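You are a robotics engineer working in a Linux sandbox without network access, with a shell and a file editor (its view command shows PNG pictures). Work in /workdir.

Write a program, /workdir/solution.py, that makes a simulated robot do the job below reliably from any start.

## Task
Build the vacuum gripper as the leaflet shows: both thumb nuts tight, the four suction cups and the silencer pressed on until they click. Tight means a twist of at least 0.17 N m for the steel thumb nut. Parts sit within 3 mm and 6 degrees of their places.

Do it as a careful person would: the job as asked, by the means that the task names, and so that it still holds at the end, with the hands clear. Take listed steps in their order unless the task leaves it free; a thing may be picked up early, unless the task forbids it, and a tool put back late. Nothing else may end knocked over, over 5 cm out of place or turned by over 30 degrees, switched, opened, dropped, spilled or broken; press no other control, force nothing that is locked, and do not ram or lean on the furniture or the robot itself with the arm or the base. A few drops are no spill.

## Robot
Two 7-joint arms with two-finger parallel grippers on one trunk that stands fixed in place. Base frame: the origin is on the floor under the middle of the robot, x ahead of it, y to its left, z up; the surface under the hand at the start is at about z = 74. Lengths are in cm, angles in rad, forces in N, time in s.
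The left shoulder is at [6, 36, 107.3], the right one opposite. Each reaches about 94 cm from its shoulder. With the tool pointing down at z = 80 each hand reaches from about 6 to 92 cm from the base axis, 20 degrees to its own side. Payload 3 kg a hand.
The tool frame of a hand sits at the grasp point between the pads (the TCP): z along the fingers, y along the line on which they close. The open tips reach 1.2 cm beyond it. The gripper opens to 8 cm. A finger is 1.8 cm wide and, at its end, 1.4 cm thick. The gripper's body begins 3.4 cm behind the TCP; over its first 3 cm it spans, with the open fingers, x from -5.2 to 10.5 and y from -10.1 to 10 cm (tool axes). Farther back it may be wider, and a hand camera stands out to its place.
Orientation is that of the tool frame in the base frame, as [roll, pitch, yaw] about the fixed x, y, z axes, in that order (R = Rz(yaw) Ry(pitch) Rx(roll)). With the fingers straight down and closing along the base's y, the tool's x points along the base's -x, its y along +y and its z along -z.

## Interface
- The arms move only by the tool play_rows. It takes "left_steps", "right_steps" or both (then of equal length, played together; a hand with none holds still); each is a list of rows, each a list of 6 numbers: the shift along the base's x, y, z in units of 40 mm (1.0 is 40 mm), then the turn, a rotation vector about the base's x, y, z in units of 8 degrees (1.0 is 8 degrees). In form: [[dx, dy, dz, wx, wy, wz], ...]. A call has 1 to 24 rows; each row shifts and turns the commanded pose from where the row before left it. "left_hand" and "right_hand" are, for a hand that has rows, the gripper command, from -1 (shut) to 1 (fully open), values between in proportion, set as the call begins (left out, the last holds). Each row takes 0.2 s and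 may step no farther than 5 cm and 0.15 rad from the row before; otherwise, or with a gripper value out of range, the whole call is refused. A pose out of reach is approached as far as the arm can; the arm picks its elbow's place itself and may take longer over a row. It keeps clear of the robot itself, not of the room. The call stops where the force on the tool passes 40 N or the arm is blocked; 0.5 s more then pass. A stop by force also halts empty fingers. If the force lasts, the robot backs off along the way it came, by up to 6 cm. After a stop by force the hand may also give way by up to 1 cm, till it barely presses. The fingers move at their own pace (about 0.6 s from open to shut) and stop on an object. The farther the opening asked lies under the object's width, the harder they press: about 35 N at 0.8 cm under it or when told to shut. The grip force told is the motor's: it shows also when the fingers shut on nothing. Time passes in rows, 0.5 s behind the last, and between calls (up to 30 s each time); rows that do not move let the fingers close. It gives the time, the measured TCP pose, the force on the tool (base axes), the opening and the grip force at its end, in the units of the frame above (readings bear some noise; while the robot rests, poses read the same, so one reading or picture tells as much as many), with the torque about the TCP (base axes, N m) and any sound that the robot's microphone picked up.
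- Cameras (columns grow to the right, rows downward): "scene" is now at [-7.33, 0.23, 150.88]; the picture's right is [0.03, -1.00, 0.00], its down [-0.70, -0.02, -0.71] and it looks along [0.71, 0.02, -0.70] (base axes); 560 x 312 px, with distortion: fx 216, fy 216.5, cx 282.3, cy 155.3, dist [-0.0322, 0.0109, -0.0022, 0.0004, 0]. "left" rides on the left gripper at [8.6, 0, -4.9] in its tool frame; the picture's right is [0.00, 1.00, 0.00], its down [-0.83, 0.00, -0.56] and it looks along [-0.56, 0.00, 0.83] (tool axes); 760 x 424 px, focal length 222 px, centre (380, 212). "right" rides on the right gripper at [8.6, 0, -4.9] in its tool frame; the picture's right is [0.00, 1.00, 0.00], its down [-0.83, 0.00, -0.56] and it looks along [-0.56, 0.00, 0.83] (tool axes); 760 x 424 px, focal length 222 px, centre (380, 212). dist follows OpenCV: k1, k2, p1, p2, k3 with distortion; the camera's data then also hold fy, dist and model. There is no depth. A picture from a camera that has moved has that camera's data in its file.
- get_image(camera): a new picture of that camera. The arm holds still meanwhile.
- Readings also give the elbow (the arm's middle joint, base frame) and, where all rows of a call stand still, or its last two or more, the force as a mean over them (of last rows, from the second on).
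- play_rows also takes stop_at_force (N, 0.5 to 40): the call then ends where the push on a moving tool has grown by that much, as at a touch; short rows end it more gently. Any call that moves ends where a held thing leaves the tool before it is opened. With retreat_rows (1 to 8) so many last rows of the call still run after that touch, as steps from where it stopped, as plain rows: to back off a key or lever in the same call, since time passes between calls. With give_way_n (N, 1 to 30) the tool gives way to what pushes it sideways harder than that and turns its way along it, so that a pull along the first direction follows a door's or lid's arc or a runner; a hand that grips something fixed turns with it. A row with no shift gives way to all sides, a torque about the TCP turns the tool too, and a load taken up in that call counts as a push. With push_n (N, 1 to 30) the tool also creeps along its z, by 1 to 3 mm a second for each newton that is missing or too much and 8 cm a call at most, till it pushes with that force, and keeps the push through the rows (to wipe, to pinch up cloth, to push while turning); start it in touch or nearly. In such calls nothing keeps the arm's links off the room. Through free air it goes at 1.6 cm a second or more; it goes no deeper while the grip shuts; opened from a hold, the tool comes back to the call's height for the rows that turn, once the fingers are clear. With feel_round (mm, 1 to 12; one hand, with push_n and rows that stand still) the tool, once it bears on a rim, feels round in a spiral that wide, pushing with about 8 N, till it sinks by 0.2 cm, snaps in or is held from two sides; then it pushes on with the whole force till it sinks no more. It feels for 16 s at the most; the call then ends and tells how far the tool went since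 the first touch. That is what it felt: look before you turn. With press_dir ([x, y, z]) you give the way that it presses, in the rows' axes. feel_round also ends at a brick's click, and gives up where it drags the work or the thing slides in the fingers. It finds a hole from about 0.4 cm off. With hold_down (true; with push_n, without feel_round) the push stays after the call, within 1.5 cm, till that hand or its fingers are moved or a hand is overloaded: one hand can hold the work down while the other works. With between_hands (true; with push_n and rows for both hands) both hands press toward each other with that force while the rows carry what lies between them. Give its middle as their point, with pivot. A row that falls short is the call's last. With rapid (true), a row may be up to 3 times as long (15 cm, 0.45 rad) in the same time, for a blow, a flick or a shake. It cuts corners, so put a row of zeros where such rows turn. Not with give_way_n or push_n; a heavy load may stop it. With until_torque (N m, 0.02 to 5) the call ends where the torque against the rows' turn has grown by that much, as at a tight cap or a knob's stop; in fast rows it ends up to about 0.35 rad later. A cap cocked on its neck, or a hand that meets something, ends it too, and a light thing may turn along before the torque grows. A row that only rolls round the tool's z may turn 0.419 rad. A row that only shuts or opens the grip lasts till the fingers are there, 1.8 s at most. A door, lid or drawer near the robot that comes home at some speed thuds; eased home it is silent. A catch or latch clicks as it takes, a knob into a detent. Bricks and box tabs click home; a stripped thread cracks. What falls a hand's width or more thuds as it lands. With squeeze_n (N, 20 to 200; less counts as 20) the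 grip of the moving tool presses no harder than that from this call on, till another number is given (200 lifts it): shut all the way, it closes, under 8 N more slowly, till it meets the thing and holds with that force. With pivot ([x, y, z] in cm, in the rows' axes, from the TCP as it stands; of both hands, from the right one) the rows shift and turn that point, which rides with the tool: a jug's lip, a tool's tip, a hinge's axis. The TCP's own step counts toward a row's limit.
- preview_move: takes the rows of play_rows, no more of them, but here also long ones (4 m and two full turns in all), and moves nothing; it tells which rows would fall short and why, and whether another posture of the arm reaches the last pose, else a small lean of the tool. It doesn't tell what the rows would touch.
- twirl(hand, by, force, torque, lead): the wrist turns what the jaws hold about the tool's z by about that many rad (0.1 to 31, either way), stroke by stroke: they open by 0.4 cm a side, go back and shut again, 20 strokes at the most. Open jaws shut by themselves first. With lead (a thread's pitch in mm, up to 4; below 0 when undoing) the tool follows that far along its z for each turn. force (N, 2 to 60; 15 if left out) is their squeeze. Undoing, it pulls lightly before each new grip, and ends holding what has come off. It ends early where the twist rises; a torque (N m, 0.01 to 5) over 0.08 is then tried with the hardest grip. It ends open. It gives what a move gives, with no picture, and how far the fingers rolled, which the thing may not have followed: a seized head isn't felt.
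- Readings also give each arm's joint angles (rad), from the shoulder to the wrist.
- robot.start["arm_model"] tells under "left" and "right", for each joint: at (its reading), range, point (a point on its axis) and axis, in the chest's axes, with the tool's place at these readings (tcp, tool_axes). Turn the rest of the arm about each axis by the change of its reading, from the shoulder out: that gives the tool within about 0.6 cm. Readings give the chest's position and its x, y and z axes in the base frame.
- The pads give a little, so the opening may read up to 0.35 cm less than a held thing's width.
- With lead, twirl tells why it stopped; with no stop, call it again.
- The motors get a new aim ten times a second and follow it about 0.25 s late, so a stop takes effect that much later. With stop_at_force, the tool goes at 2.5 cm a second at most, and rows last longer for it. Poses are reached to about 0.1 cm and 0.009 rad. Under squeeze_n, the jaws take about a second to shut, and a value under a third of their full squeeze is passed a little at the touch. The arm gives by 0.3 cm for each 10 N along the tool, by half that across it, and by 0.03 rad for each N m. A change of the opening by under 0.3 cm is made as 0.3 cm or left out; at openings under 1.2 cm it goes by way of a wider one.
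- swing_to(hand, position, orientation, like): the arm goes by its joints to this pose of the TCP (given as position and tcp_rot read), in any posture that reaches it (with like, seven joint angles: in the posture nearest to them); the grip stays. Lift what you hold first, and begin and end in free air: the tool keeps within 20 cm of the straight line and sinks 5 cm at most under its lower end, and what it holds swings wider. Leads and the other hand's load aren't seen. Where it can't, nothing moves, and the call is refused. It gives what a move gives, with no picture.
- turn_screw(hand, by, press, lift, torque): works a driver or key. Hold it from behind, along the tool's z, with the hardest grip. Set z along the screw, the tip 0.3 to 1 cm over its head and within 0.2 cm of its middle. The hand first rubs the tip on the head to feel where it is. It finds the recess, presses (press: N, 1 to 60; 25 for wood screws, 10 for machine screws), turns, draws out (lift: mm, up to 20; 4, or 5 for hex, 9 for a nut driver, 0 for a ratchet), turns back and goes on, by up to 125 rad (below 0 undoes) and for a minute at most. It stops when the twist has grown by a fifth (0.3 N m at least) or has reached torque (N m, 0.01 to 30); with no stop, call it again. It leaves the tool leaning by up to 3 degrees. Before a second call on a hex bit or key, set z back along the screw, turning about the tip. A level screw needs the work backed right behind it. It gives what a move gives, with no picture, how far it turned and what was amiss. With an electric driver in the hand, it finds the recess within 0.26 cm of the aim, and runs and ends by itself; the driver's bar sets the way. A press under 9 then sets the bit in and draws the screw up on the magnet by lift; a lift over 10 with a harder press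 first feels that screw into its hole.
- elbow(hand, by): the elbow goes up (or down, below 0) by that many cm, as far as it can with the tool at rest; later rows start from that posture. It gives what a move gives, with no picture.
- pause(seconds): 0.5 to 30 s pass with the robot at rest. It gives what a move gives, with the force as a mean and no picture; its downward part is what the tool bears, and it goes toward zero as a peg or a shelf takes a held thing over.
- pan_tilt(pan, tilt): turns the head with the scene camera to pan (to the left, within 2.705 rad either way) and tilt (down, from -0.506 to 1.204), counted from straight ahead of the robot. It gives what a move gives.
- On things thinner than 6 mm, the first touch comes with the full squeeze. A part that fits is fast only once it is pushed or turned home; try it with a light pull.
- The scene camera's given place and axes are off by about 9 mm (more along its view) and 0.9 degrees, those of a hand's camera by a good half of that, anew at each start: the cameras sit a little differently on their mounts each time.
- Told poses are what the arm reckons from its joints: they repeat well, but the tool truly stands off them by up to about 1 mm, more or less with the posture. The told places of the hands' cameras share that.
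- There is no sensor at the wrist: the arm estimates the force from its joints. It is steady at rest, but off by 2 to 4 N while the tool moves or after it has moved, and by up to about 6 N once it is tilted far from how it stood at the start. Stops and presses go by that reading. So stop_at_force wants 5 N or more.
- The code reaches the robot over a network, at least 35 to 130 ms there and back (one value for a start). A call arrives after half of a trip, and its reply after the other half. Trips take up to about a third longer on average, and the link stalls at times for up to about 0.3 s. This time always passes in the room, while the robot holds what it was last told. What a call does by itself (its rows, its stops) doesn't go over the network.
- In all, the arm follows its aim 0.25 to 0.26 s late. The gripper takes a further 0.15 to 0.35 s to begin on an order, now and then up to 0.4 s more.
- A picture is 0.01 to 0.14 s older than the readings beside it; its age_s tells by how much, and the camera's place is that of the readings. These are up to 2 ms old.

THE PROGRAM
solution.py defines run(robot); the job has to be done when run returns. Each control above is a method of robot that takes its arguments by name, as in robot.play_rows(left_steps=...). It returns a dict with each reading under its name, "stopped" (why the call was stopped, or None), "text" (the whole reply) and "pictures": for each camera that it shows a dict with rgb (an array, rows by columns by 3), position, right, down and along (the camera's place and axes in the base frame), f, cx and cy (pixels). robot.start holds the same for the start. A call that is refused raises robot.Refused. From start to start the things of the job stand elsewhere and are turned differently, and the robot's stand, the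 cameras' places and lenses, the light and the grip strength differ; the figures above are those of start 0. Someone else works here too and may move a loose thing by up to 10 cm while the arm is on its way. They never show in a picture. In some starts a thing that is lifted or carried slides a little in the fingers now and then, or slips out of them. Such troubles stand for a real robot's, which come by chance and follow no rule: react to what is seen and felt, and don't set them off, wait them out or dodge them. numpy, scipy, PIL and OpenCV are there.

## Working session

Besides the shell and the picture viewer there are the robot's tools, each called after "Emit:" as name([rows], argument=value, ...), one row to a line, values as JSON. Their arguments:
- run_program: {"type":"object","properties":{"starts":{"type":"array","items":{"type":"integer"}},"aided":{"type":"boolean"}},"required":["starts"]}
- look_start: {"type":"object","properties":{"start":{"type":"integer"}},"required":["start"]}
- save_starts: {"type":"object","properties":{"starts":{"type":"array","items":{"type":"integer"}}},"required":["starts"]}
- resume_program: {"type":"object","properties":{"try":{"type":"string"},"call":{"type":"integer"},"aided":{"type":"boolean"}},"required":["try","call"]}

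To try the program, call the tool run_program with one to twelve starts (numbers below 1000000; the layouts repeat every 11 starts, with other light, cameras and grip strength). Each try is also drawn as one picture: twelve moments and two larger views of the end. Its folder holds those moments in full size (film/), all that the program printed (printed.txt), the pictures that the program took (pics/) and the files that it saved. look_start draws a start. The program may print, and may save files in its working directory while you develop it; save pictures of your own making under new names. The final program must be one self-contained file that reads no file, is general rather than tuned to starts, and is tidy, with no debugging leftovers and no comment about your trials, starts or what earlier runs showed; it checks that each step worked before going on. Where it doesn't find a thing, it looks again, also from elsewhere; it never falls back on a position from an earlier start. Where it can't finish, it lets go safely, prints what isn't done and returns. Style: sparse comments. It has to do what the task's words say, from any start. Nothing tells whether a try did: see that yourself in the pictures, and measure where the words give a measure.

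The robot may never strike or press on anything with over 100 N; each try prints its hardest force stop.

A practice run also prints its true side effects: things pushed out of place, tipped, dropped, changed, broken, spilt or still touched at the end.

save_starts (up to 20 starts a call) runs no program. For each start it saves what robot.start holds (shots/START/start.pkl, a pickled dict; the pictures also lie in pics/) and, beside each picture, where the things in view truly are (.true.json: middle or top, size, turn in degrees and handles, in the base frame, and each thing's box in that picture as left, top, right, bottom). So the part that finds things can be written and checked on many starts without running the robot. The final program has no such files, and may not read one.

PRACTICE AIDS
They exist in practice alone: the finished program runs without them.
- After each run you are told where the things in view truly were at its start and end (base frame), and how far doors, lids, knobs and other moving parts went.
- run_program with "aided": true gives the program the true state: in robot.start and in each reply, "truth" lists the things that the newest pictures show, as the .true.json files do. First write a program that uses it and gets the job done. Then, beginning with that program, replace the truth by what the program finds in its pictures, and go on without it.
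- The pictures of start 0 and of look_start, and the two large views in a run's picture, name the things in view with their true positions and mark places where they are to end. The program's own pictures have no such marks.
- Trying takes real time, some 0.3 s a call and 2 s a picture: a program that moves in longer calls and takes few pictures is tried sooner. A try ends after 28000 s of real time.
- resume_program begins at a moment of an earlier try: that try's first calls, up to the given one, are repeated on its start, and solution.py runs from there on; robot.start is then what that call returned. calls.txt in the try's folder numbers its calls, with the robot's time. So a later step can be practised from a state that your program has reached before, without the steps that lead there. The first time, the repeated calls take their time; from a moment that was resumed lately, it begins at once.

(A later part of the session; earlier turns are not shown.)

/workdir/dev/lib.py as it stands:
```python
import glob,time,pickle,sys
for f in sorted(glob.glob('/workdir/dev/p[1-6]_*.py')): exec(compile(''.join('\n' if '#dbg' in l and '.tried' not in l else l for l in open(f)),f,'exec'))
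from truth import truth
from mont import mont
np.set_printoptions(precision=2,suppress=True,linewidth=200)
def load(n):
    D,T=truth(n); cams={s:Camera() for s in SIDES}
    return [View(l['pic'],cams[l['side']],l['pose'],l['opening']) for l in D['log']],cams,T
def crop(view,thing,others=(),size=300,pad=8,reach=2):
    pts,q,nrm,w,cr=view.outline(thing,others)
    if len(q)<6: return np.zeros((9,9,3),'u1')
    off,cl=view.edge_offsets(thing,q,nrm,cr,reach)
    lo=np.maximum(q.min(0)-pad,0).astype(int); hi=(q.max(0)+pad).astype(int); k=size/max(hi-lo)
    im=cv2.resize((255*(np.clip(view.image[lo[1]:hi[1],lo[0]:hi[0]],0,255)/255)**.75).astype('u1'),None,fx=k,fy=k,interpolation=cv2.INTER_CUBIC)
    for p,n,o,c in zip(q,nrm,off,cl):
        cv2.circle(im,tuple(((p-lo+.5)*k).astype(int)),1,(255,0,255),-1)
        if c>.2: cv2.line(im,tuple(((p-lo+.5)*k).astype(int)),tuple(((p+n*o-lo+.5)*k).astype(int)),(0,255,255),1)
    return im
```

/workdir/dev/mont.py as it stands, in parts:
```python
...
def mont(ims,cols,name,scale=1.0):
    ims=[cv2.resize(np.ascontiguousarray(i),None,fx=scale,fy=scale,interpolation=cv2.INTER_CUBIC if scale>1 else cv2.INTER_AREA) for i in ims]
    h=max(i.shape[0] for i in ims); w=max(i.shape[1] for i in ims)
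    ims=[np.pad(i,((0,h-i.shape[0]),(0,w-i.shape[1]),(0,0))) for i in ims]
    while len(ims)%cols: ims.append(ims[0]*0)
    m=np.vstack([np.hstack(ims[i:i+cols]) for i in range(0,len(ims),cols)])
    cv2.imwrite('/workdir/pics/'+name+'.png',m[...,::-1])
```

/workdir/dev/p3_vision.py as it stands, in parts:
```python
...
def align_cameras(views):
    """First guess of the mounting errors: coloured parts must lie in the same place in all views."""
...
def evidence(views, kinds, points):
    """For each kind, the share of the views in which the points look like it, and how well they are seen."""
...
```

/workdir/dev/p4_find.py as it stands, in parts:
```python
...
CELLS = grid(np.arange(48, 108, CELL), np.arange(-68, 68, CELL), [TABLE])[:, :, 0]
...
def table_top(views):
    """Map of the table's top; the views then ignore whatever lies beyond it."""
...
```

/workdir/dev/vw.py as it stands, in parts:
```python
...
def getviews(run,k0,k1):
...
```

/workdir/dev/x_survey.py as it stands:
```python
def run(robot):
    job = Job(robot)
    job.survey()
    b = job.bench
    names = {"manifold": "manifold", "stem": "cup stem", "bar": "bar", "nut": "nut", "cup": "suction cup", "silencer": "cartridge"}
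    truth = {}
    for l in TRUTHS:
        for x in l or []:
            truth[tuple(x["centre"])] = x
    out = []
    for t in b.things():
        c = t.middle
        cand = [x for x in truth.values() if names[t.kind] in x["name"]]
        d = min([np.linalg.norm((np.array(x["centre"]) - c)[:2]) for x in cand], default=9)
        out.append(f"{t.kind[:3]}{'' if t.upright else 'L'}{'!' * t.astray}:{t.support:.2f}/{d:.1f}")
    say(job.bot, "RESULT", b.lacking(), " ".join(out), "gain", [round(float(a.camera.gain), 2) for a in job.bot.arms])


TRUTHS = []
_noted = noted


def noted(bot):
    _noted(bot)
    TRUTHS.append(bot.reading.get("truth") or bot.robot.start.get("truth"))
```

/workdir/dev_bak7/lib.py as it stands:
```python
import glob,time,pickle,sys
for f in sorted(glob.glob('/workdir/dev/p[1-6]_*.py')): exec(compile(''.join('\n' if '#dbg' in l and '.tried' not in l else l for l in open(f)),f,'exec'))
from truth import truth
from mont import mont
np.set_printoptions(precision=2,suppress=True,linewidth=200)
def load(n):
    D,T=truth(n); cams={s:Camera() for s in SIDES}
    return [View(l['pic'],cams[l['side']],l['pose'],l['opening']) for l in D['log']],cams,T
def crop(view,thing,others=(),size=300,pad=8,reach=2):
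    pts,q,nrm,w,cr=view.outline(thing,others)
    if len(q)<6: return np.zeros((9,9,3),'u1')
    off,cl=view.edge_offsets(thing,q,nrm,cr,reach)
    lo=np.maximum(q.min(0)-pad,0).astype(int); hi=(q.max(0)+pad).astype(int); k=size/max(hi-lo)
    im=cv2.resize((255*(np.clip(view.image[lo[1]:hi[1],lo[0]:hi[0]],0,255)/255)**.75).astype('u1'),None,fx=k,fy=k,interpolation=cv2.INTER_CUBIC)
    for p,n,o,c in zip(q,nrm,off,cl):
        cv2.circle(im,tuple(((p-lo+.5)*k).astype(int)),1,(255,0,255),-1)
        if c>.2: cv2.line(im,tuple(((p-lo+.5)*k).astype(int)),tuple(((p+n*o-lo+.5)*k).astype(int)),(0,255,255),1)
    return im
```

Emit:
run_program(starts=[22,23,24,25,26,27,28,29,30,31,32,33], aided=true)

```text
start 22: the program ran to its end; ended at 55 s after 30 calls; force stops 0; side effects: none; picture: runs/025_start22/film.png
truly, at the start (base frame, cm): gripper manifold middle [73.6, 6.5, 76.2], turned -94.0 degrees; brass cup stem middle [58.1, 8.5, 76.1], turned 74.0 degrees; brass cup stem middle [86.1, 2.6, 76.1], turned 50.0 degrees; brass cup stem middle [77.2, 34.5, 76.1], turned -14.0 degrees; brass cup stem middle [92.0, -12.2, 76.1], turned -96.0 degrees; clamp bar middle [63.1, 35.3, 74.5], turned 16.0 degrees; clamp bar middle [82.7, 12.1, 74.5], turned -105.0 degrees; suction cup middle [71.3, 20.4, 75.1], turned -26.0 degrees; suction cup middle [64.5, 12.2, 75.1], turned 116.0 degrees; suction cup middle [70.6, -29.8, 75.1], turned 26.0 degrees; suction cup middle [62.4, -21.5, 75.1], turned 21.0 degrees; steel thumb nut middle [68.9, -14.6, 74.7], turned 30.0 degrees; steel thumb nut middle [60.9, -3.8, 74.7], turned -53.0 degrees; silencer cartridge middle [61.7, 20.8, 74.7], turned -95.0 degrees; silencer block middle [67.0, -7.0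, 74.9], turned -90.0 degrees; stem block middle [82.0, 26.0, 74.7], turned -90.0 degrees
truly, at the end (base frame, cm): gripper manifold middle [73.6, 6.5, 76.2], turned -94.0 degrees; brass cup stem middle [58.1, 8.5, 76.1], turned 74.0 degrees; brass cup stem middle [86.1, 2.6, 76.1], turned 50.0 degrees; brass cup stem middle [77.2, 34.5, 76.1], turned -14.0 degrees; brass cup stem middle [92.0, -12.2, 76.1], turned -96.0 degrees; clamp bar middle [63.1, 35.3, 74.5], turned 16.0 degrees; clamp bar middle [82.7, 12.1, 74.5], turned -105.0 degrees; suction cup middle [71.3, 20.4, 75.1], turned -26.0 degrees; suction cup middle [64.5, 12.2, 75.1], turned 116.0 degrees; suction cup middle [70.6, -29.8, 75.1], turned 26.0 degrees; suction cup middle [62.4, -21.5, 75.1], turned 21.0 degrees; steel thumb nut middle [68.9, -14.6, 74.7], turned 30.0 degrees; steel thumb nut middle [60.9, -3.8, 74.7], turned -53.0 degrees; silencer cartridge middle [61.7, 20.8, 74.7], turned -95.0 degrees; silencer block middle [67.0, -7.0, 74.9], turned -90.0 degrees; cup board middle [80.5, -14.0, 74.7], turned -90.0 degrees

start 23: the program ran to its end; ended at 14 s after 18 calls; force stops 0; side effects: none; picture: runs/025_start23/film.png
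truly, at the start (base frame, cm): gripper manifold middle [80.4, 6.4, 76.2], turned -95.0 degrees; brass cup stem middle [86.9, 39.6, 76.1], turned 48.0 degrees; brass cup stem middle [64.8, 12.3, 76.1], turned 97.0 degrees; brass cup stem middle [73.5, 20.8, 76.1], turned 49.0 degrees; brass cup stem middle [62.5, 17.1, 76.1], turned 173.0 degrees; clamp bar middle [59.8, 41.7, 74.5], turned -91.0 degrees; clamp bar middle [65.1, 37.7, 74.5], turned -78.0 degrees; suction cup middle [67.5, 16.3, 75.1], turned 42.0 degrees; suction cup middle [64.7, -18.1, 75.1], turned -76.0 degrees; suction cup middle [65.8, 3.1, 75.1], turned -166.0 degrees; suction cup middle [60.5, -5.2, 75.1], turned -22.0 degrees; steel thumb nut middle [69.5, 28.0, 74.7], turned -128.0 degrees; steel thumb nut middle [89.3, -20.3, 74.7], turned 95.0 degrees; silencer cartridge middle [86.9, 21.0, 74.7], turned -175.0 degrees; silencer block middle [67.0, -2.0, 74.9], turned -90.0 degrees; stem block middle [82.0, 31.0, 74.7], turned -90.0 degrees
truly, at the end (base frame, cm): gripper manifold middle [80.4, 6.4, 76.2], turned -95.0 degrees; brass cup stem middle [86.9, 39.6, 76.1], turned 48.0 degrees; brass cup stem middle [64.8, 12.3, 76.1], turned 97.0 degrees; brass cup stem middle [73.5, 20.8, 76.1], turned 49.0 degrees; brass cup stem middle [62.5, 17.1, 76.1], turned 173.0 degrees; clamp bar middle [59.8, 41.7, 74.5], turned -91.0 degrees; clamp bar middle [65.1, 37.7, 74.5], turned -78.0 degrees; suction cup middle [67.5, 16.3, 75.1], turned 42.0 degrees; suction cup middle [64.7, -18.1, 75.1], turned -76.0 degrees; suction cup middle [65.8, 3.1, 75.1], turned -166.0 degrees; suction cup middle [60.5, -5.2, 75.1], turned -22.0 degrees; steel thumb nut middle [69.5, 28.0, 74.7], turned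 -128.0 degrees; steel thumb nut middle [89.3, -20.3, 74.7], turned 95.0 degrees; silencer cartridge middle [86.9, 21.0, 74.7], turned -175.0 degrees; cup board middle [80.5, -9.0, 74.7], turned -90.0 degrees; stem block middle [82.0, 31.0, 74.7], turned -90.0 degrees

start 24: the program ran to its end; ended at 18 s after 19 calls; force stops 0; side effects: none; picture: runs/025_start24/film.png
truly, at the start (base frame, cm): gripper manifold middle [87.0, -5.5, 76.2], turned -92.0 degrees; brass cup stem middle [73.5, -8.4, 76.1], turned 64.0 degrees; brass cup stem middle [77.2, 3.9, 76.1], turned 66.0 degrees; brass cup stem middle [80.9, 19.1, 76.1], turned 84.0 degrees; brass cup stem middle [60.7, 1.6, 76.1], turned -71.0 degrees; clamp bar middle [73.8, -0.5, 74.5], turned -4.0 degrees; clamp bar middle [69.9, 18.2, 74.5], turned -172.0 degrees; suction cup middle [72.2, -13.2, 75.1], turned 162.0 degrees; suction cup middle [86.4, -16.7, 75.1], turned -76.0 degrees; suction cup middle [76.3, -45.3, 75.1], turned -94.0 degrees; suction cup middle [58.9, -42.8, 75.1], turned -11.0 degrees; steel thumb nut middle [57.7, -27.0, 74.7], turned 94.0 degrees; steel thumb nut middle [71.8, -45.6, 74.7], turned -14.0 degrees; silencer cartridge middle [64.0, 6.7, 74.7], turned 159.0 degrees; silencer block middle [67.0, -22.0, 74.9], turned -90.0 degrees; stem block middle [82.0, 11.0, 74.7], turned -90.0 degrees
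truly, at the end (base frame, cm): gripper manifold middle [87.0, -5.5, 76.2], turned -92.0 degrees; brass cup stem middle [73.5, -8.4, 76.1], turned 64.0 degrees; brass cup stem middle [77.2, 3.9, 76.1], turned 66.0 degrees; brass cup stem middle [80.9, 19.1, 76.1], turned 84.0 degrees; brass cup stem middle [60.7, 1.6, 76.1], turned -71.0 degrees; clamp bar middle [73.8, -0.5, 74.5], turned -4.0 degrees; clamp bar middle [69.9, 18.2, 74.5], turned -172.0 degrees; suction cup middle [72.2, -13.2, 75.1], turned 162.0 degrees; suction cup middle [86.4, -16.7, 75.1], turned -76.0 degrees; suction cup middle [76.3, -45.3, 75.1], turned -94.0 degrees; suction cup middle [58.9, -42.8, 75.1], turned -11.0 degrees; steel thumb nut middle [57.7, -27.0, 74.7], turned 94.0 degrees; steel thumb nut middle [71.8, -45.6, 74.7], turned -14.0 degrees; silencer cartridge middle [64.0, 6.7, 74.7], turned 159.0 degrees; silencer block middle [67.0, -22.0, 74.9], turned -90.0 degrees; stem block middle [82.0, 11.0, 74.7], turned -90.0 degrees

start 25: the program ran to its end; ended at 13 s after 18 calls; force stops 0; side effects: none; picture: runs/025_start25/film.png
truly, at the start (base frame, cm): gripper manifold middle [73.0, 0.2, 76.2], turned -4.0 degrees; brass cup stem middle [90.2, 5.9, 76.1], turned 20.0 degrees; brass cup stem middle [68.8, -13.9, 76.1], turned 17.0 degrees; brass cup stem middle [74.4, 17.3, 76.1], turned 9.0 degrees; brass cup stem middle [85.1, -9.9, 76.1], turned -63.0 degrees; clamp bar middle [61.8, 15.3, 74.5], turned -49.0 degrees; clamp bar middle [59.2, 0.9, 74.5], turned 83.0 degrees; suction cup middle [64.7, -9.9, 75.1], turned -159.0 degrees; suction cup middle [66.0, -27.6, 75.1], turned -160.0 degrees; suction cup middle [80.2,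 -10.2, 75.1], turned -174.0 degrees; suction cup middle [89.9, -8.7, 75.1], turned 54.0 degrees; steel thumb nut middle [86.3, -37.7, 74.7], turned 17.0 degrees; steel thumb nut middle [74.1, -15.5, 74.7], turned 176.0 degrees; silencer cartridge middle [79.4, -14.8, 74.7], turned 12.0 degrees; silencer block middle [67.0, -22.0, 74.9], turned -90.0 degrees; cup board middle [80.5, -29.0, 74.7], turned -90.0 degrees
truly, at the end (base frame, cm): gripper manifold middle [73.0, 0.2, 76.2], turned -4.0 degrees; brass cup stem middle [90.2, 5.9, 76.1], turned 20.0 degrees; brass cup stem middle [68.8, -13.9, 76.1], turned 17.0 degrees; brass cup stem middle [74.4, 17.3, 76.1], turned 9.0 degrees; brass cup stem middle [85.1, -9.9, 76.1], turned -63.0 degrees; clamp bar middle [61.8, 15.3, 74.5], turned -49.0 degrees; clamp bar middle [59.2, 0.9, 74.5], turned 83.0 degrees; suction cup middle [64.7, -9.9, 75.1], turned -159.0 degrees; suction cup middle [66.0, -27.6, 75.1], turned -160.0 degrees; suction cup middle [80.2, -10.2, 75.1], turned -174.0 degrees; suction cup middle [89.9, -8.7, 75.1], turned 54.0 degrees; steel thumb nut middle [86.3, -37.7, 74.7], turned 17.0 degrees; steel thumb nut middle [74.1, -15.5, 74.7], turned 176.0 degrees; silencer cartridge middle [79.4, -14.8, 74.7], turned 12.0 degrees; stem block middle [82.0, 11.0, 74.7], turned -90.0 degrees; silencer block middle [67.0, -22.0, 74.9], turned -90.0 degrees

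start 26: the program ran to its end; ended at 13 s after 18 calls; force stops 0; side effects: none; picture: runs/025_start26/film.png
truly, at the start (base frame, cm): gripper manifold middle [61.5, -4.2, 76.2], turned -94.0 degrees; brass cup stem middle [73.6, -12.3, 76.1], turned 90.0 degrees; brass cup stem middle [74.1, 24.3, 76.1], turned 120.0 degrees; brass cup stem middle [60.0, 8.2, 76.1], turned -22.0 degrees; brass cup stem middle [85.1, -10.1, 76.1], turned -45.0 degrees; clamp bar middle [77.2, -4.6, 74.5], turned -1.0 degrees; clamp bar middle [63.1, 19.4, 74.5], turned -116.0 degrees; suction cup middle [72.1, -38.2, 75.1], turned -34.0 degrees; suction cup middle [79.5, -19.9, 75.1], turned 73.0 degrees; suction cup middle [71.8, 2.2, 75.1], turned -174.0 degrees; suction cup middle [60.5, -17.7, 75.1], turned -60.0 degrees; steel thumb nut middle [59.9, -25.6, 74.7], turned -89.0 degrees; steel thumb nut middle [70.0, -16.3, 74.7], turned -109.0 degrees; silencer cartridge middle [81.0, 1.2, 74.7], turned -55.0 degrees; silencer block middle [67.0, -22.0, 74.9], turned -90.0 degrees; stem block middle [82.0, 11.0, 74.7], turned -90.0 degrees
truly, at the end (base frame, cm): gripper manifold middle [61.5, -4.2, 76.2], turned -94.0 degrees; brass cup stem middle [73.6, -12.3, 76.1], turned 90.0 degrees; brass cup stem middle [74.1, 24.3, 76.1], turned 120.0 degrees; brass cup stem middle [60.0, 8.2, 76.1], turned -22.0 degrees; brass cup stem middle [85.1, -10.1, 76.1], turned -45.0 degrees; clamp bar middle [77.2, -4.6, 74.5], turned -1.0 degrees; clamp bar middle [63.1, 19.4, 74.5], turned -116.0 degrees; suction cup middle [72.1, -38.2, 75.1], turned -34.0 degrees; suction cup middle [79.5, -19.9, 75.1], turned 73.0 degrees; suction cup middle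 [71.8, 2.2, 75.1], turned -174.0 degrees; suction cup middle [60.5, -17.7, 75.1], turned -60.0 degrees; steel thumb nut middle [59.9, -25.6, 74.7], turned -89.0 degrees; steel thumb nut middle [70.0, -16.3, 74.7], turned -109.0 degrees; silencer cartridge middle [81.0, 1.2, 74.7], turned -55.0 degrees; silencer block middle [67.0, -22.0, 74.9], turned -90.0 degrees; stem block middle [82.0, 11.0, 74.7], turned -90.0 degrees

start 27: the program ran to its end; ended at 18 s after 19 calls; force stops 0; side effects: none; picture: runs/025_start27/film.png
truly, at the start (base frame, cm): gripper manifold middle [79.2, -20.9, 76.2], turned -66.0 degrees; brass cup stem middle [82.0, 15.7, 76.1], turned 48.0 degrees; brass cup stem middle [68.0, -26.5, 76.1], turned 103.0 degrees; brass cup stem middle [90.2, -24.1, 76.1], turned -97.0 degrees; brass cup stem middle [61.3, -11.8, 76.1], turned -1.0 degrees; clamp bar middle [61.0, -0.9, 74.5], turned 169.0 degrees; clamp bar middle [63.2, 13.9, 74.5], turned 22.0 degrees; suction cup middle [85.3, -7.1, 75.1], turned -120.0 degrees; suction cup middle [68.3, -21.2, 75.1], turned -118.0 degrees; suction cup middle [68.3, -14.9, 75.1], turned -155.0 degrees; suction cup middle [70.4, -45.6, 75.1], turned -106.0 degrees; steel thumb nut middle [89.5, -39.4, 74.7], turned -17.0 degrees; steel thumb nut middle [79.1, -6.9, 74.7], turned -46.0 degrees; silencer cartridge middle [63.5, -17.2, 74.7], turned -90.0 degrees; silencer block middle [67.0, -32.0, 74.9], turned -90.0 degrees; cup board middle [80.5, -39.0, 74.7], turned -90.0 degrees
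truly, at the end (base frame, cm): gripper manifold middle [79.2, -20.9, 76.2], turned -66.0 degrees; brass cup stem middle [82.0, 15.7, 76.1], turned 48.0 degrees; brass cup stem middle [68.0, -26.5, 76.1], turned 103.0 degrees; brass cup stem middle [90.2, -24.1, 76.1], turned -97.0 degrees; brass cup stem middle [61.3, -11.8, 76.1], turned -1.0 degrees; clamp bar middle [61.0, -0.9, 74.5], turned 169.0 degrees; clamp bar middle [63.2, 13.9, 74.5], turned 22.0 degrees; suction cup middle [85.3, -7.1, 75.1], turned -120.0 degrees; suction cup middle [68.3, -21.2, 75.1], turned -118.0 degrees; suction cup middle [68.3, -14.9, 75.1], turned -155.0 degrees; suction cup middle [70.4, -45.6, 75.1], turned -106.0 degrees; steel thumb nut middle [89.5, -39.4, 74.7], turned -17.0 degrees; steel thumb nut middle [79.1, -6.9, 74.7], turned -46.0 degrees; silencer cartridge middle [63.5, -17.2, 74.7], turned -90.0 degrees; silencer block middle [67.0, -32.0, 74.9], turned -90.0 degrees; stem block middle [82.0, 1.0, 74.7], turned -90.0 degrees

start 28: the program ran to its end; ended at 14 s after 18 calls; force stops 0; side effects: none; picture: runs/025_start28/film.png
truly, at the start (base frame, cm): gripper manifold middle [69.7, 9.9, 76.2], turned 156.0 degrees; brass cup stem middle [66.2, 40.2, 76.1], turned -28.0 degrees; brass cup stem middle [65.7, 28.5, 76.1], turned -175.0 degrees; brass cup stem middle [57.0, 14.9, 76.1], turned 126.0 degrees; brass cup stem middle [71.3, 27.2, 76.1], turned -14.0 degrees; clamp bar middle [57.4, 28.1, 74.5], turned -92.0 degrees; clamp bar middle [66.6, 22.7, 74.5], turned -177.0 degrees; suction cup middle [82.2, 18.0, 75.1], turned 167.0 degrees; suction cup middle [69.5, -17.8, 74.9], turned -75.0 degrees; suction cup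 middle [84.4, 5.9, 75.1], turned 145.0 degrees; suction cup middle [89.2, 20.1, 75.1], turned 165.0 degrees; steel thumb nut middle [89.0, 11.7, 74.7], turned -140.0 degrees; steel thumb nut middle [60.6, -19.1, 74.7], turned -16.0 degrees; silencer cartridge middle [77.4, 22.7, 74.7], turned -15.0 degrees; silencer block middle [67.0, -2.0, 74.9], turned -90.0 degrees; cup board middle [78.1, -14.1, 74.7], turned -118.0 degrees
truly, at the end (base frame, cm): gripper manifold middle [69.7, 9.9, 76.2], turned 156.0 degrees; brass cup stem middle [66.2, 40.2, 76.1], turned -28.0 degrees; brass cup stem middle [65.7, 28.5, 76.1], turned -175.0 degrees; brass cup stem middle [57.0, 14.9, 76.1], turned 126.0 degrees; brass cup stem middle [71.3, 27.2, 76.1], turned -14.0 degrees; clamp bar middle [57.4, 28.1, 74.5], turned -92.0 degrees; clamp bar middle [66.6, 22.7, 74.5], turned -177.0 degrees; suction cup middle [82.2, 18.0, 75.1], turned 167.0 degrees; suction cup middle [69.5, -17.8, 74.9], turned -75.0 degrees; suction cup middle [84.4, 5.9, 75.1], turned 145.0 degrees; suction cup middle [89.2, 20.1, 75.1], turned 165.0 degrees; steel thumb nut middle [89.0, 11.7, 74.7], turned -140.0 degrees; steel thumb nut middle [60.6, -19.1, 74.7], turned -16.0 degrees; silencer cartridge middle [77.4, 22.7, 74.7], turned -15.0 degrees; cup board middle [78.1, -14.1, 74.7], turned -118.0 degrees; stem block middle [82.0, 31.0, 74.7], turned -90.0 degrees

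start 29: the program ran to its end; ended at 13 s after 18 calls; force stops 0; side effects: none; picture: runs/025_start29/film.png
truly, at the start (base frame, cm): gripper manifold middle [80.2, 7.0, 76.2], turned -94.0 degrees; brass cup stem middle [67.9, 6.0, 76.1], turned -92.0 degrees; brass cup stem middle [68.5, 11.0, 76.1], turned -11.0 degrees; brass cup stem middle [63.5, 0.4, 76.1], turned 43.0 degrees; brass cup stem middle [70.0, -3.5, 76.1], turned -86.0 degrees; clamp bar middle [87.4, 30.9, 74.5], turned -19.0 degrees; clamp bar middle [68.5, 24.3, 74.5], turned -104.0 degrees; suction cup middle [65.5, -6.5, 75.1], turned 1.0 degrees; suction cup middle [67.5, -20.3, 75.1], turned 108.0 degrees; suction cup middle [71.0, -26.2, 75.1], turned 126.0 degrees; suction cup middle [88.5, -11.2, 75.1], turned 2.0 degrees; steel thumb nut middle [61.8, 5.0, 74.7], turned 97.0 degrees; steel thumb nut middle [71.9, -34.1, 74.7], turned -79.0 degrees; silencer cartridge middle [59.7, -10.1, 74.7], turned -36.0 degrees; stem block middle [82.0, 21.0, 74.7], turned -90.0 degrees; silencer block middle [67.0, -12.0, 74.9], turned -90.0 degrees
truly, at the end (base frame, cm): gripper manifold middle [80.2, 7.0, 76.2], turned -94.0 degrees; brass cup stem middle [67.9, 6.0, 76.1], turned -92.0 degrees; brass cup stem middle [68.5, 11.0, 76.1], turned -11.0 degrees; brass cup stem middle [63.5, 0.4, 76.1], turned 43.0 degrees; brass cup stem middle [70.0, -3.5, 76.1], turned -86.0 degrees; clamp bar middle [87.4, 30.9, 74.5], turned -19.0 degrees; clamp bar middle [68.5, 24.3, 74.5], turned -104.0 degrees; suction cup middle [65.5, -6.5, 75.1], turned 1.0 degrees; suction cup middle [67.5, -20.3, 75.1], turned 108.0 degrees; suction cup middle [71.0, -26.2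, 75.1], turned 126.0 degrees; suction cup middle [88.5, -11.2, 75.1], turned 2.0 degrees; steel thumb nut middle [61.8, 5.0, 74.7], turned 97.0 degrees; steel thumb nut middle [71.9, -34.1, 74.7], turned -79.0 degrees; silencer cartridge middle [59.7, -10.1, 74.7], turned -36.0 degrees; cup board middle [78.5, -17.8, 74.7], turned -102.0 degrees; stem block middle [82.0, 21.0, 74.7], turned -90.0 degrees

start 30: the program ran to its end; ended at 12 s after 18 calls; force stops 0; side effects: none; picture: runs/025_start30/film.png
truly, at the start (base frame, cm): gripper manifold middle [69.9, 1.0, 76.2], turned 9.0 degrees; brass cup stem middle [61.4, 13.1, 76.1], turned 52.0 degrees; brass cup stem middle [57.3, 6.2, 76.1], turned 138.0 degrees; brass cup stem middle [78.3, 11.3, 76.1], turned 83.0 degrees; brass cup stem middle [70.8, 25.9, 76.1], turned -37.0 degrees; clamp bar middle [63.3, 25.1, 74.5], turned 109.0 degrees; clamp bar middle [84.7, 33.6, 74.5], turned 143.0 degrees; suction cup middle [82.9, 12.2, 75.1], turned 8.0 degrees; suction cup middle [66.0, -30.6, 75.1], turned 27.0 degrees; suction cup middle [68.7, -22.1, 75.0], turned -83.0 degrees; suction cup middle [71.2, 11.4, 75.1], turned 114.0 degrees; steel thumb nut middle [78.9, -11.5, 74.7], turned -108.0 degrees; steel thumb nut middle [65.7, -22.4, 74.7], turned -1.0 degrees; silencer cartridge middle [86.7, 10.5, 74.7], turned 2.0 degrees; silencer block middle [67.0, -12.0, 74.9], turned -90.0 degrees; cup board middle [76.3, -22.0, 74.7], turned -90.0 degrees
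truly, at the end (base frame, cm): gripper manifold middle [69.9, 1.0, 76.2], turned 9.0 degrees; brass cup stem middle [61.4, 13.1, 76.1], turned 52.0 degrees; brass cup stem middle [57.3, 6.2, 76.1], turned 138.0 degrees; brass cup stem middle [78.3, 11.3, 76.1], turned 83.0 degrees; brass cup stem middle [70.8, 25.9, 76.1], turned -37.0 degrees; clamp bar middle [63.3, 25.1, 74.5], turned 109.0 degrees; clamp bar middle [84.7, 33.6, 74.5], turned 143.0 degrees; suction cup middle [82.9, 12.2, 75.1], turned 8.0 degrees; suction cup middle [66.0, -30.6, 75.1], turned 27.0 degrees; suction cup middle [68.7, -22.1, 75.0], turned -83.0 degrees; suction cup middle [71.2, 11.4, 75.1], turned 114.0 degrees; steel thumb nut middle [78.9, -11.5, 74.7], turned -108.0 degrees; steel thumb nut middle [65.7, -22.4, 74.7], turned -1.0 degrees; silencer cartridge middle [86.7, 10.5, 74.7], turned 2.0 degrees; cup board middle [76.3, -22.0, 74.7], turned -90.0 degrees; stem block middle [82.0, 21.0, 74.7], turned -90.0 degrees

start 31: the program ran to its end; ended at 14 s after 18 calls; force stops 0; side effects: none; picture: runs/025_start31/film.png
truly, at the start (base frame, cm): gripper manifold middle [81.8, -11.4, 76.2], turned 178.0 degrees; brass cup stem middle [63.7, -8.2, 76.1], turned 17.0 degrees; brass cup stem middle [70.8, -24.2, 76.1], turned 175.0 degrees; brass cup stem middle [83.0, 10.7, 76.1], turned -102.0 degrees; brass cup stem middle [66.0, -2.5, 76.1], turned 173.0 degrees; clamp bar middle [64.7, -17.9, 74.5], turned 81.0 degrees; clamp bar middle [64.2, 1.3, 74.5], turned -2.0 degrees; suction cup middle [61.4, -34.7, 75.1], turned 109.0 degrees; suction cup middle [63.0, -39.4, 75.1], turned 114.0 degrees; suction cup middle [70.2, -10.9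, 75.1], turned 0.0 degrees; suction cup middle [86.3, -21.7, 75.1], turned 160.0 degrees; steel thumb nut middle [75.2, -27.7, 74.7], turned 161.0 degrees; steel thumb nut middle [71.4, -20.0, 74.7], turned 33.0 degrees; silencer cartridge middle [81.0, -52.6, 74.7], turned -119.0 degrees; silencer block middle [67.0, -32.0, 74.9], turned -90.0 degrees; stem block middle [82.0, 1.0, 74.7], turned -90.0 degrees
truly, at the end (base frame, cm): gripper manifold middle [81.8, -11.4, 76.2], turned 178.0 degrees; brass cup stem middle [63.7, -8.2, 76.1], turned 17.0 degrees; brass cup stem middle [70.8, -24.2, 76.1], turned 175.0 degrees; brass cup stem middle [83.0, 10.7, 76.1], turned -102.0 degrees; brass cup stem middle [66.0, -2.5, 76.1], turned 173.0 degrees; clamp bar middle [64.7, -17.9, 74.5], turned 81.0 degrees; clamp bar middle [64.2, 1.3, 74.5], turned -2.0 degrees; suction cup middle [61.4, -34.7, 75.1], turned 109.0 degrees; suction cup middle [63.0, -39.4, 75.1], turned 114.0 degrees; suction cup middle [70.2, -10.9, 75.1], turned 0.0 degrees; suction cup middle [86.3, -21.7, 75.1], turned 160.0 degrees; steel thumb nut middle [75.2, -27.7, 74.7], turned 161.0 degrees; steel thumb nut middle [71.4, -20.0, 74.7], turned 33.0 degrees; silencer cartridge middle [81.0, -52.6, 74.7], turned -119.0 degrees; silencer block middle [67.0, -32.0, 74.9], turned -90.0 degrees; stem block middle [82.0, 1.0, 74.7], turned -90.0 degrees

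start 32: the program ran to its end; ended at 13 s after 18 calls; force stops 0; side effects: none; picture: runs/025_start32/film.png
truly, at the start (base frame, cm): gripper manifold middle [78.8, 13.5, 76.2], turned -110.0 degrees; brass cup stem middle [68.9, 32.7, 76.1], turned -18.0 degrees; brass cup stem middle [58.0, 30.3, 76.1], turned 46.0 degrees; brass cup stem middle [67.7, 21.3, 76.1], turned -172.0 degrees; brass cup stem middle [64.0, 4.2, 76.1], turned -160.0 degrees; clamp bar middle [73.1, 38.6, 74.5], turned -6.0 degrees; clamp bar middle [61.4, 21.0, 74.5], turned -107.0 degrees; suction cup middle [85.2, 0.4, 75.1], turned 168.0 degrees; suction cup middle [63.5, -20.1, 75.1], turned 172.0 degrees; suction cup middle [80.9, -20.4, 75.1], turned 132.0 degrees; suction cup middle [75.5, 1.2, 75.1], turned 31.0 degrees; steel thumb nut middle [89.3, 10.3, 74.7], turned 111.0 degrees; steel thumb nut middle [63.8, -10.9, 74.7], turned 148.0 degrees; silencer cartridge middle [63.0, 12.4, 74.7], turned -80.0 degrees; silencer block middle [67.0, -2.0, 74.9], turned -90.0 degrees; cup board middle [80.5, -9.0, 74.7], turned -90.0 degrees
truly, at the end (base frame, cm): gripper manifold middle [78.8, 13.5, 76.2], turned -110.0 degrees; brass cup stem middle [68.9, 32.7, 76.1], turned -18.0 degrees; brass cup stem middle [58.0, 30.3, 76.1], turned 46.0 degrees; brass cup stem middle [67.7, 21.3, 76.1], turned -172.0 degrees; brass cup stem middle [64.0, 4.2, 76.1], turned -160.0 degrees; clamp bar middle [73.1, 38.6, 74.5], turned -6.0 degrees; clamp bar middle [61.4, 21.0, 74.5], turned -107.0 degrees; suction cup middle [85.2, 0.4, 75.1], turned 168.0 degrees; suction cup middle [63.5, -20.1, 75.1], turned 172.0 degrees; suction cup middle [80.9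, -20.4, 75.1], turned 132.0 degrees; suction cup middle [75.5, 1.2, 75.1], turned 31.0 degrees; steel thumb nut middle [89.3, 10.3, 74.7], turned 111.0 degrees; steel thumb nut middle [63.8, -10.9, 74.7], turned 148.0 degrees; silencer cartridge middle [63.0, 12.4, 74.7], turned -80.0 degrees; cup board middle [80.5, -9.0, 74.7], turned -90.0 degrees; stem block middle [82.0, 31.0, 74.7], turned -90.0 degrees

start 33: the program ran to its end; ended at 52 s after 30 calls; force stops 0; side effects: none; picture: runs/025_start33/film.png
truly, at the start (base frame, cm): gripper manifold middle [73.6, 6.5, 76.2], turned -94.0 degrees; brass cup stem middle [58.1, 8.5, 76.1], turned 74.0 degrees; brass cup stem middle [86.1, 2.6, 76.1], turned 50.0 degrees; brass cup stem middle [77.2, 34.5, 76.1], turned -14.0 degrees; brass cup stem middle [92.0, -12.2, 76.1], turned -96.0 degrees; clamp bar middle [63.1, 35.3, 74.5], turned 16.0 degrees; clamp bar middle [82.7, 12.1, 74.5], turned -105.0 degrees; suction cup middle [71.3, 20.4, 75.1], turned -26.0 degrees; suction cup middle [64.5, 12.2, 75.1], turned 116.0 degrees; suction cup middle [70.6, -29.8, 75.1], turned 26.0 degrees; suction cup middle [62.4, -21.5, 75.1], turned 21.0 degrees; steel thumb nut middle [68.9, -14.6, 74.7], turned 30.0 degrees; steel thumb nut middle [60.9, -3.8, 74.7], turned -53.0 degrees; silencer cartridge middle [61.7, 20.8, 74.7], turned -95.0 degrees; silencer block middle [67.0, -7.0, 74.9], turned -90.0 degrees; cup board middle [80.5, -14.0, 74.7], turned -90.0 degrees
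truly, at the end (base frame, cm): gripper manifold middle [73.6, 6.5, 76.2], turned -94.0 degrees; brass cup stem middle [58.1, 8.5, 76.1], turned 74.0 degrees; brass cup stem middle [86.1, 2.6, 76.1], turned 50.0 degrees; brass cup stem middle [77.2, 34.5, 76.1], turned -14.0 degrees; brass cup stem middle [92.0, -12.2, 76.1], turned -96.0 degrees; clamp bar middle [63.1, 35.3, 74.5], turned 16.0 degrees; clamp bar middle [82.7, 12.1, 74.5], turned -105.0 degrees; suction cup middle [71.3, 20.4, 75.1], turned -26.0 degrees; suction cup middle [64.5, 12.2, 75.1], turned 116.0 degrees; suction cup middle [70.6, -29.8, 75.1], turned 26.0 degrees; suction cup middle [62.4, -21.5, 75.1], turned 21.0 degrees; steel thumb nut middle [68.9, -14.6, 74.7], turned 30.0 degrees; steel thumb nut middle [60.9, -3.8, 74.7], turned -53.0 degrees; silencer cartridge middle [61.7, 20.8, 74.7], turned -95.0 degrees; silencer block middle [67.0, -7.0, 74.9], turned -90.0 degrees; cup board middle [80.5, -14.0, 74.7], turned -90.0 degrees
```

```bash
cd /workdir; for s in runs/025_start*; do echo $s $(grep RESULT $s/trace.txt | cut -c1-330); done
```

```text
runs/025_start22 [30 v20 t54] RESULT {} man:0.82/0.1 bar:0.93/0.0 bar:0.87/0.0 ste:0.96/0.0 ste:0.88/0.0 ste:0.75/0.1 cup:0.95/0.1 cup:0.94/0.0 silL:0.89/0.1 nut!:0.81/0.4 cup:0.67/0.1 ste:0.50/0.1 nut:0.64/0.3 cup:0.52/0.3 gain [0.9, 0.85]
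runs/025_start23 [18 v12 t13] RESULT {} man:0.94/0.2 bar:0.97/0.1 bar:0.98/0.2 ste:0.89/0.1 ste:0.89/0.1 ste:0.87/0.1 ste:0.83/0.1 nut:0.98/0.1 nut:0.84/0.1 cup:0.92/0.1 cup:0.91/0.1 cup:0.92/0.1 cup:0.89/0.1 silL:0.89/0.1 gain [0.86, 0.91]
runs/025_start24 [19 v12 t17] RESULT {} man:0.92/0.1 bar:0.96/0.1 bar:0.91/0.1 ste:0.93/0.1 ste:0.88/0.1 ste:0.92/0.0 ste:0.92/0.1 nut:0.92/0.1 nut:0.83/0.3 cup:0.96/0.2 cup:0.97/0.1 cup:0.93/0.2 cup:0.93/0.1 silL:0.88/0.1 gain [0.99, 0.96]
runs/025_start25 [18 v12 t13] RESULT {} man:0.93/0.1 bar:0.96/0.1 bar:0.97/0.1 ste:0.91/0.1 ste:0.88/0.1 ste:0.89/0.0 ste:0.86/0.2 nut:0.97/0.2 nut:0.76/0.2 cup:0.93/0.2 cup:0.94/0.1 cup:0.90/0.2 cup:0.85/0.2 silL:0.86/0.1 gain [0.93, 0.99]
runs/025_start26 [18 v12 t13] RESULT {} man:0.94/0.0 bar:0.96/0.1 bar:0.95/0.0 ste:0.95/0.0 ste:0.92/0.1 ste:0.89/0.1 ste:0.94/0.1 nut:0.98/0.1 nut:0.94/0.1 cup:0.97/0.1 cup:0.96/0.1 cup:0.94/0.1 cup:0.91/0.0 silL:0.90/0.1 gain [0.81, 0.93]
runs/025_start27 [19 v12 t18] RESULT {} man:0.98/0.1 bar:0.97/0.0 bar:0.96/0.1 ste:0.95/0.1 ste:0.89/0.0 ste:0.89/0.1 ste:0.91/0.1 nut:0.94/0.0 cup:0.96/0.2 cup:0.96/0.1 cup:0.94/0.0 cup:0.92/0.1 silL:0.86/0.1 nut:0.61/0.1 gain [0.89, 0.79]
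runs/025_start28 [18 v12 t14] RESULT {} man:0.93/0.0 bar:0.95/0.0 bar:0.97/0.1 ste:0.93/0.0 ste:0.94/0.0 ste:0.95/0.1 ste:0.85/0.0 nut:0.96/0.0 nut:0.96/0.1 cupL:0.93/0.1 cup:0.93/0.0 cup:0.94/0.0 cup:0.95/0.0 silL:0.94/0.0 gain [0.81, 0.65]
runs/025_start29 [18 v12 t13] RESULT {} man:0.93/0.0 bar:0.97/0.1 bar:0.85/0.1 ste:0.87/0.1 ste:0.80/0.1 ste:0.93/0.1 ste:0.95/0.1 nut:0.92/0.1 cup:0.95/0.1 cup:0.92/0.1 cup:0.91/0.2 cupL:0.81/0.2 silL:0.88/0.1 nut:0.70/0.4 gain [1.0, 0.93]
runs/025_start30 [18 v12 t12] RESULT {} man:0.93/0.1 bar:0.94/0.0 bar:0.98/0.0 ste:0.95/0.1 ste:0.95/0.1 ste:0.94/0.0 ste:0.87/0.1 nut:0.97/0.1 nut:0.98/0.1 cupL:0.92/0.1 cup:0.95/0.1 cup:0.94/0.0 cup:0.93/0.1 silL:0.91/0.1 gain [0.94, 1.06]
runs/025_start31 [18 v12 t14] RESULT {} man:0.82/0.1 bar:0.95/0.1 bar:0.97/0.1 ste:0.89/0.1 ste:0.92/0.1 ste:0.86/0.0 ste:0.91/0.1 nut:0.98/0.2 nut:0.98/0.1 cup:0.96/0.1 cup:0.94/0.1 cup:0.88/0.1 cup:0.93/0.1 silL:0.85/0.1 gain [0.89, 0.95]
runs/025_start32 [18 v12 t13] RESULT {} man:0.97/0.0 bar:0.96/0.1 bar:0.97/0.1 ste:0.93/0.1 ste:0.93/0.1 ste:0.90/0.1 ste:0.95/0.1 nut:0.96/0.0 nut:0.88/0.1 cup:0.97/0.1 cup:0.96/0.1 cup:0.95/0.1 cup:0.92/0.1 silL:0.90/0.1 gain [0.9, 0.98]
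runs/025_start33 [30 v20 t52] RESULT {'stem': 1, 'nut': 2, 'cup': 2} man:0.84/0.1 bar:0.98/0.1 bar:0.88/0.1 ste:0.95/0.1 ste:0.82/0.2 ste:0.75/0.0 cup:0.96/0.1 cup:0.94/0.1 silL:0.88/0.1 gain [1.05, 0.97]
```

```bash
cd /workdir/dev; export OMP_NUM_THREADS=1; cat mont.py; cat > d11.py <<'E'
import pickle,numpy as np,sys
from mont import mont
np.set_printoptions(precision=3,suppress=True)
for run in ('025_start22','025_start33','025_start23'):
    for k in (11,12,19,20):
        try: l=pickle.load(open(f'/workdir/runs/{run}/view{k:03d}.pkl','rb'))
        except: continue
        print(run,k,l['side'],l['error'],l['table'],l['pic']['f'],l['pic']['cx'],l['pic']['cy'],[x for x in l['pic'] if x not in('rgb',)])
ims=[pickle.load(open(f'/workdir/runs/025_start33/view{k:03d}.pkl','rb'))['pic']['rgb'] for k in (1,2,3,4)]
mont(ims,2,'vw')
E
python d11.py
```

```text
import cv2,numpy as np,pickle
def mont(ims,cols,name,scale=1.0):
    ims=[cv2.resize(np.ascontiguousarray(i),None,fx=scale,fy=scale,interpolation=cv2.INTER_CUBIC if scale>1 else cv2.INTER_AREA) for i in ims]
    h=max(i.shape[0] for i in ims); w=max(i.shape[1] for i in ims)
    ims=[np.pad(i,((0,h-i.shape[0]),(0,w-i.shape[1]),(0,0))) for i in ims]
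    while len(ims)%cols: ims.append(ims[0]*0)
    m=np.vstack([np.hstack(ims[i:i+cols]) for i in range(0,len(ims),cols)])
    cv2.imwrite('/workdir/pics/'+name+'.png',m[...,::-1])
025_start22 11 left [0. 0. 0. 0. 0. 0.] [-0.28   4.901 -0.169] 221.7 380.0 212.0 ['position', 'right', 'down', 'along', 'f', 'cx', 'cy', 'age_s']
025_start22 12 right [0. 0. 0. 0. 0. 0.] [-0.229  4.966 -0.184] 221.7 380.0 212.0 ['position', 'right', 'down', 'along', 'f', 'cx', 'cy', 'age_s']
025_start22 19 left [-0.208 -0.239  0.108 -0.013  0.001 -0.006] [-0.28   4.901 -0.169] 221.7 380.0 212.0 ['position', 'right', 'down', 'along', 'f', 'cx', 'cy', 'age_s']
025_start22 20 right [ 0.55   0.198 -0.265 -0.002 -0.008  0.001] [-0.229  4.966 -0.184] 221.7 380.0 212.0 ['position', 'right', 'down', 'along', 'f', 'cx', 'cy', 'age_s']
025_start33 11 left [0. 0. 0. 0. 0. 0.] [-0.196  4.754 -0.197] 221.7 380.0 212.0 ['position', 'right', 'down', 'along', 'f', 'cx', 'cy', 'age_s']
025_start33 12 right [0. 0. 0. 0. 0. 0.] [-0.222  4.831 -0.186] 221.7 380.0 212.0 ['position', 'right', 'down', 'along', 'f', 'cx', 'cy', 'age_s']
025_start33 19 left [-0.124  0.319  0.04   0.001 -0.004  0.006] [-0.196  4.754 -0.197] 221.7 380.0 212.0 ['position', 'right', 'down', 'along', 'f', 'cx', 'cy', 'age_s']
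025_start33 20 right [ 0.293  0.053  0.054  0.006 -0.009 -0.008] [-0.222  4.831 -0.186] 221.7 380.0 212.0 ['position', 'right', 'down', 'along', 'f', 'cx', 'cy', 'age_s']
025_start23 11 left [0. 0. 0. 0. 0. 0.] [-0.232  4.955 -0.195] 221.7 380.0 212.0 ['position', 'right', 'down', 'along', 'f', 'cx', 'cy', 'age_s']
025_start23 12 right [0. 0. 0. 0. 0. 0.] [-0.216  4.892 -0.198] 221.7 380.0 212.0 ['position', 'right', 'down', 'along', 'f', 'cx', 'cy', 'age_s']
```

View /workdir/pics/vw.png

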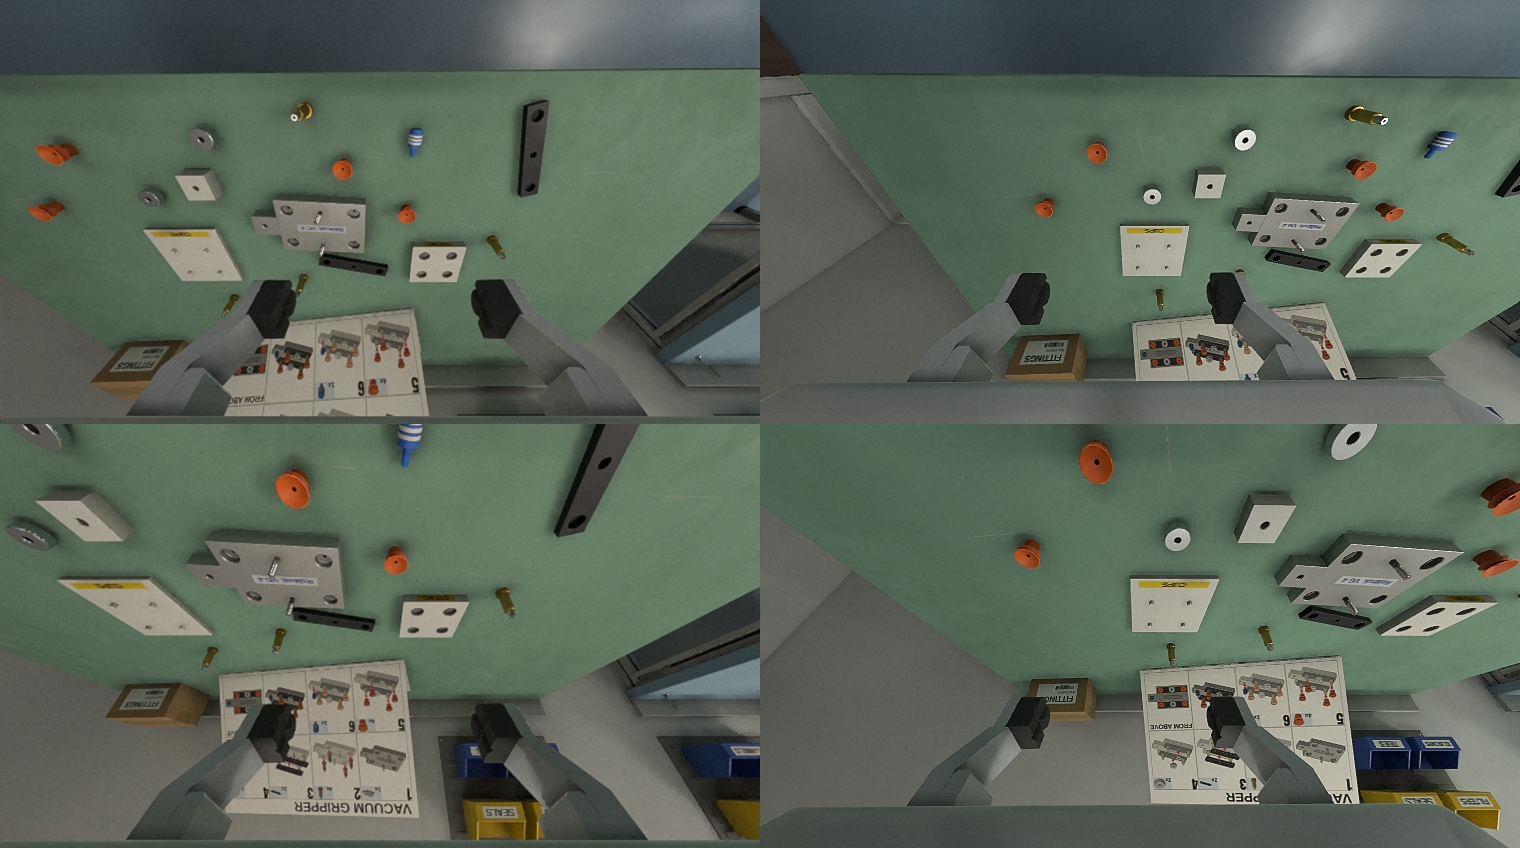

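```bash
cd /workdir/dev; export OMP_NUM_THREADS=1; cat > d12.py <<'E'
from vw import *
ims=[]
for run in ('025_start33','025_start22','025_start31','025_start29'):
    vs,b,l=getviews(run,1,12)
    align_cameras(vs)
    e=evidence(vs,["any"],CELLS)[0]
    labels,n=ndimage.label(ndimage.binary_opening(e<0.35,np.ones((5,5))))
    print(run,sorted(np.bincount(labels[labels>0]))[::-1][:6])
    top=table_top(vs)
    im=np.stack([np.nan_to_num(e,nan=.5)*255,top*120,(labels>0)*255],-1).astype('u1')
    ims.append(im[::-1,::-1])
mont(ims,2,'vw',2)
E
python d12.py
```

```text
025_start33 [np.int64(33794), np.int64(0)]
025_start22 [np.int64(34112), np.int64(0)]
025_start31 [np.int64(28896), np.int64(0)]
025_start29 [np.int64(30786), np.int64(25), np.int64(0)]
```

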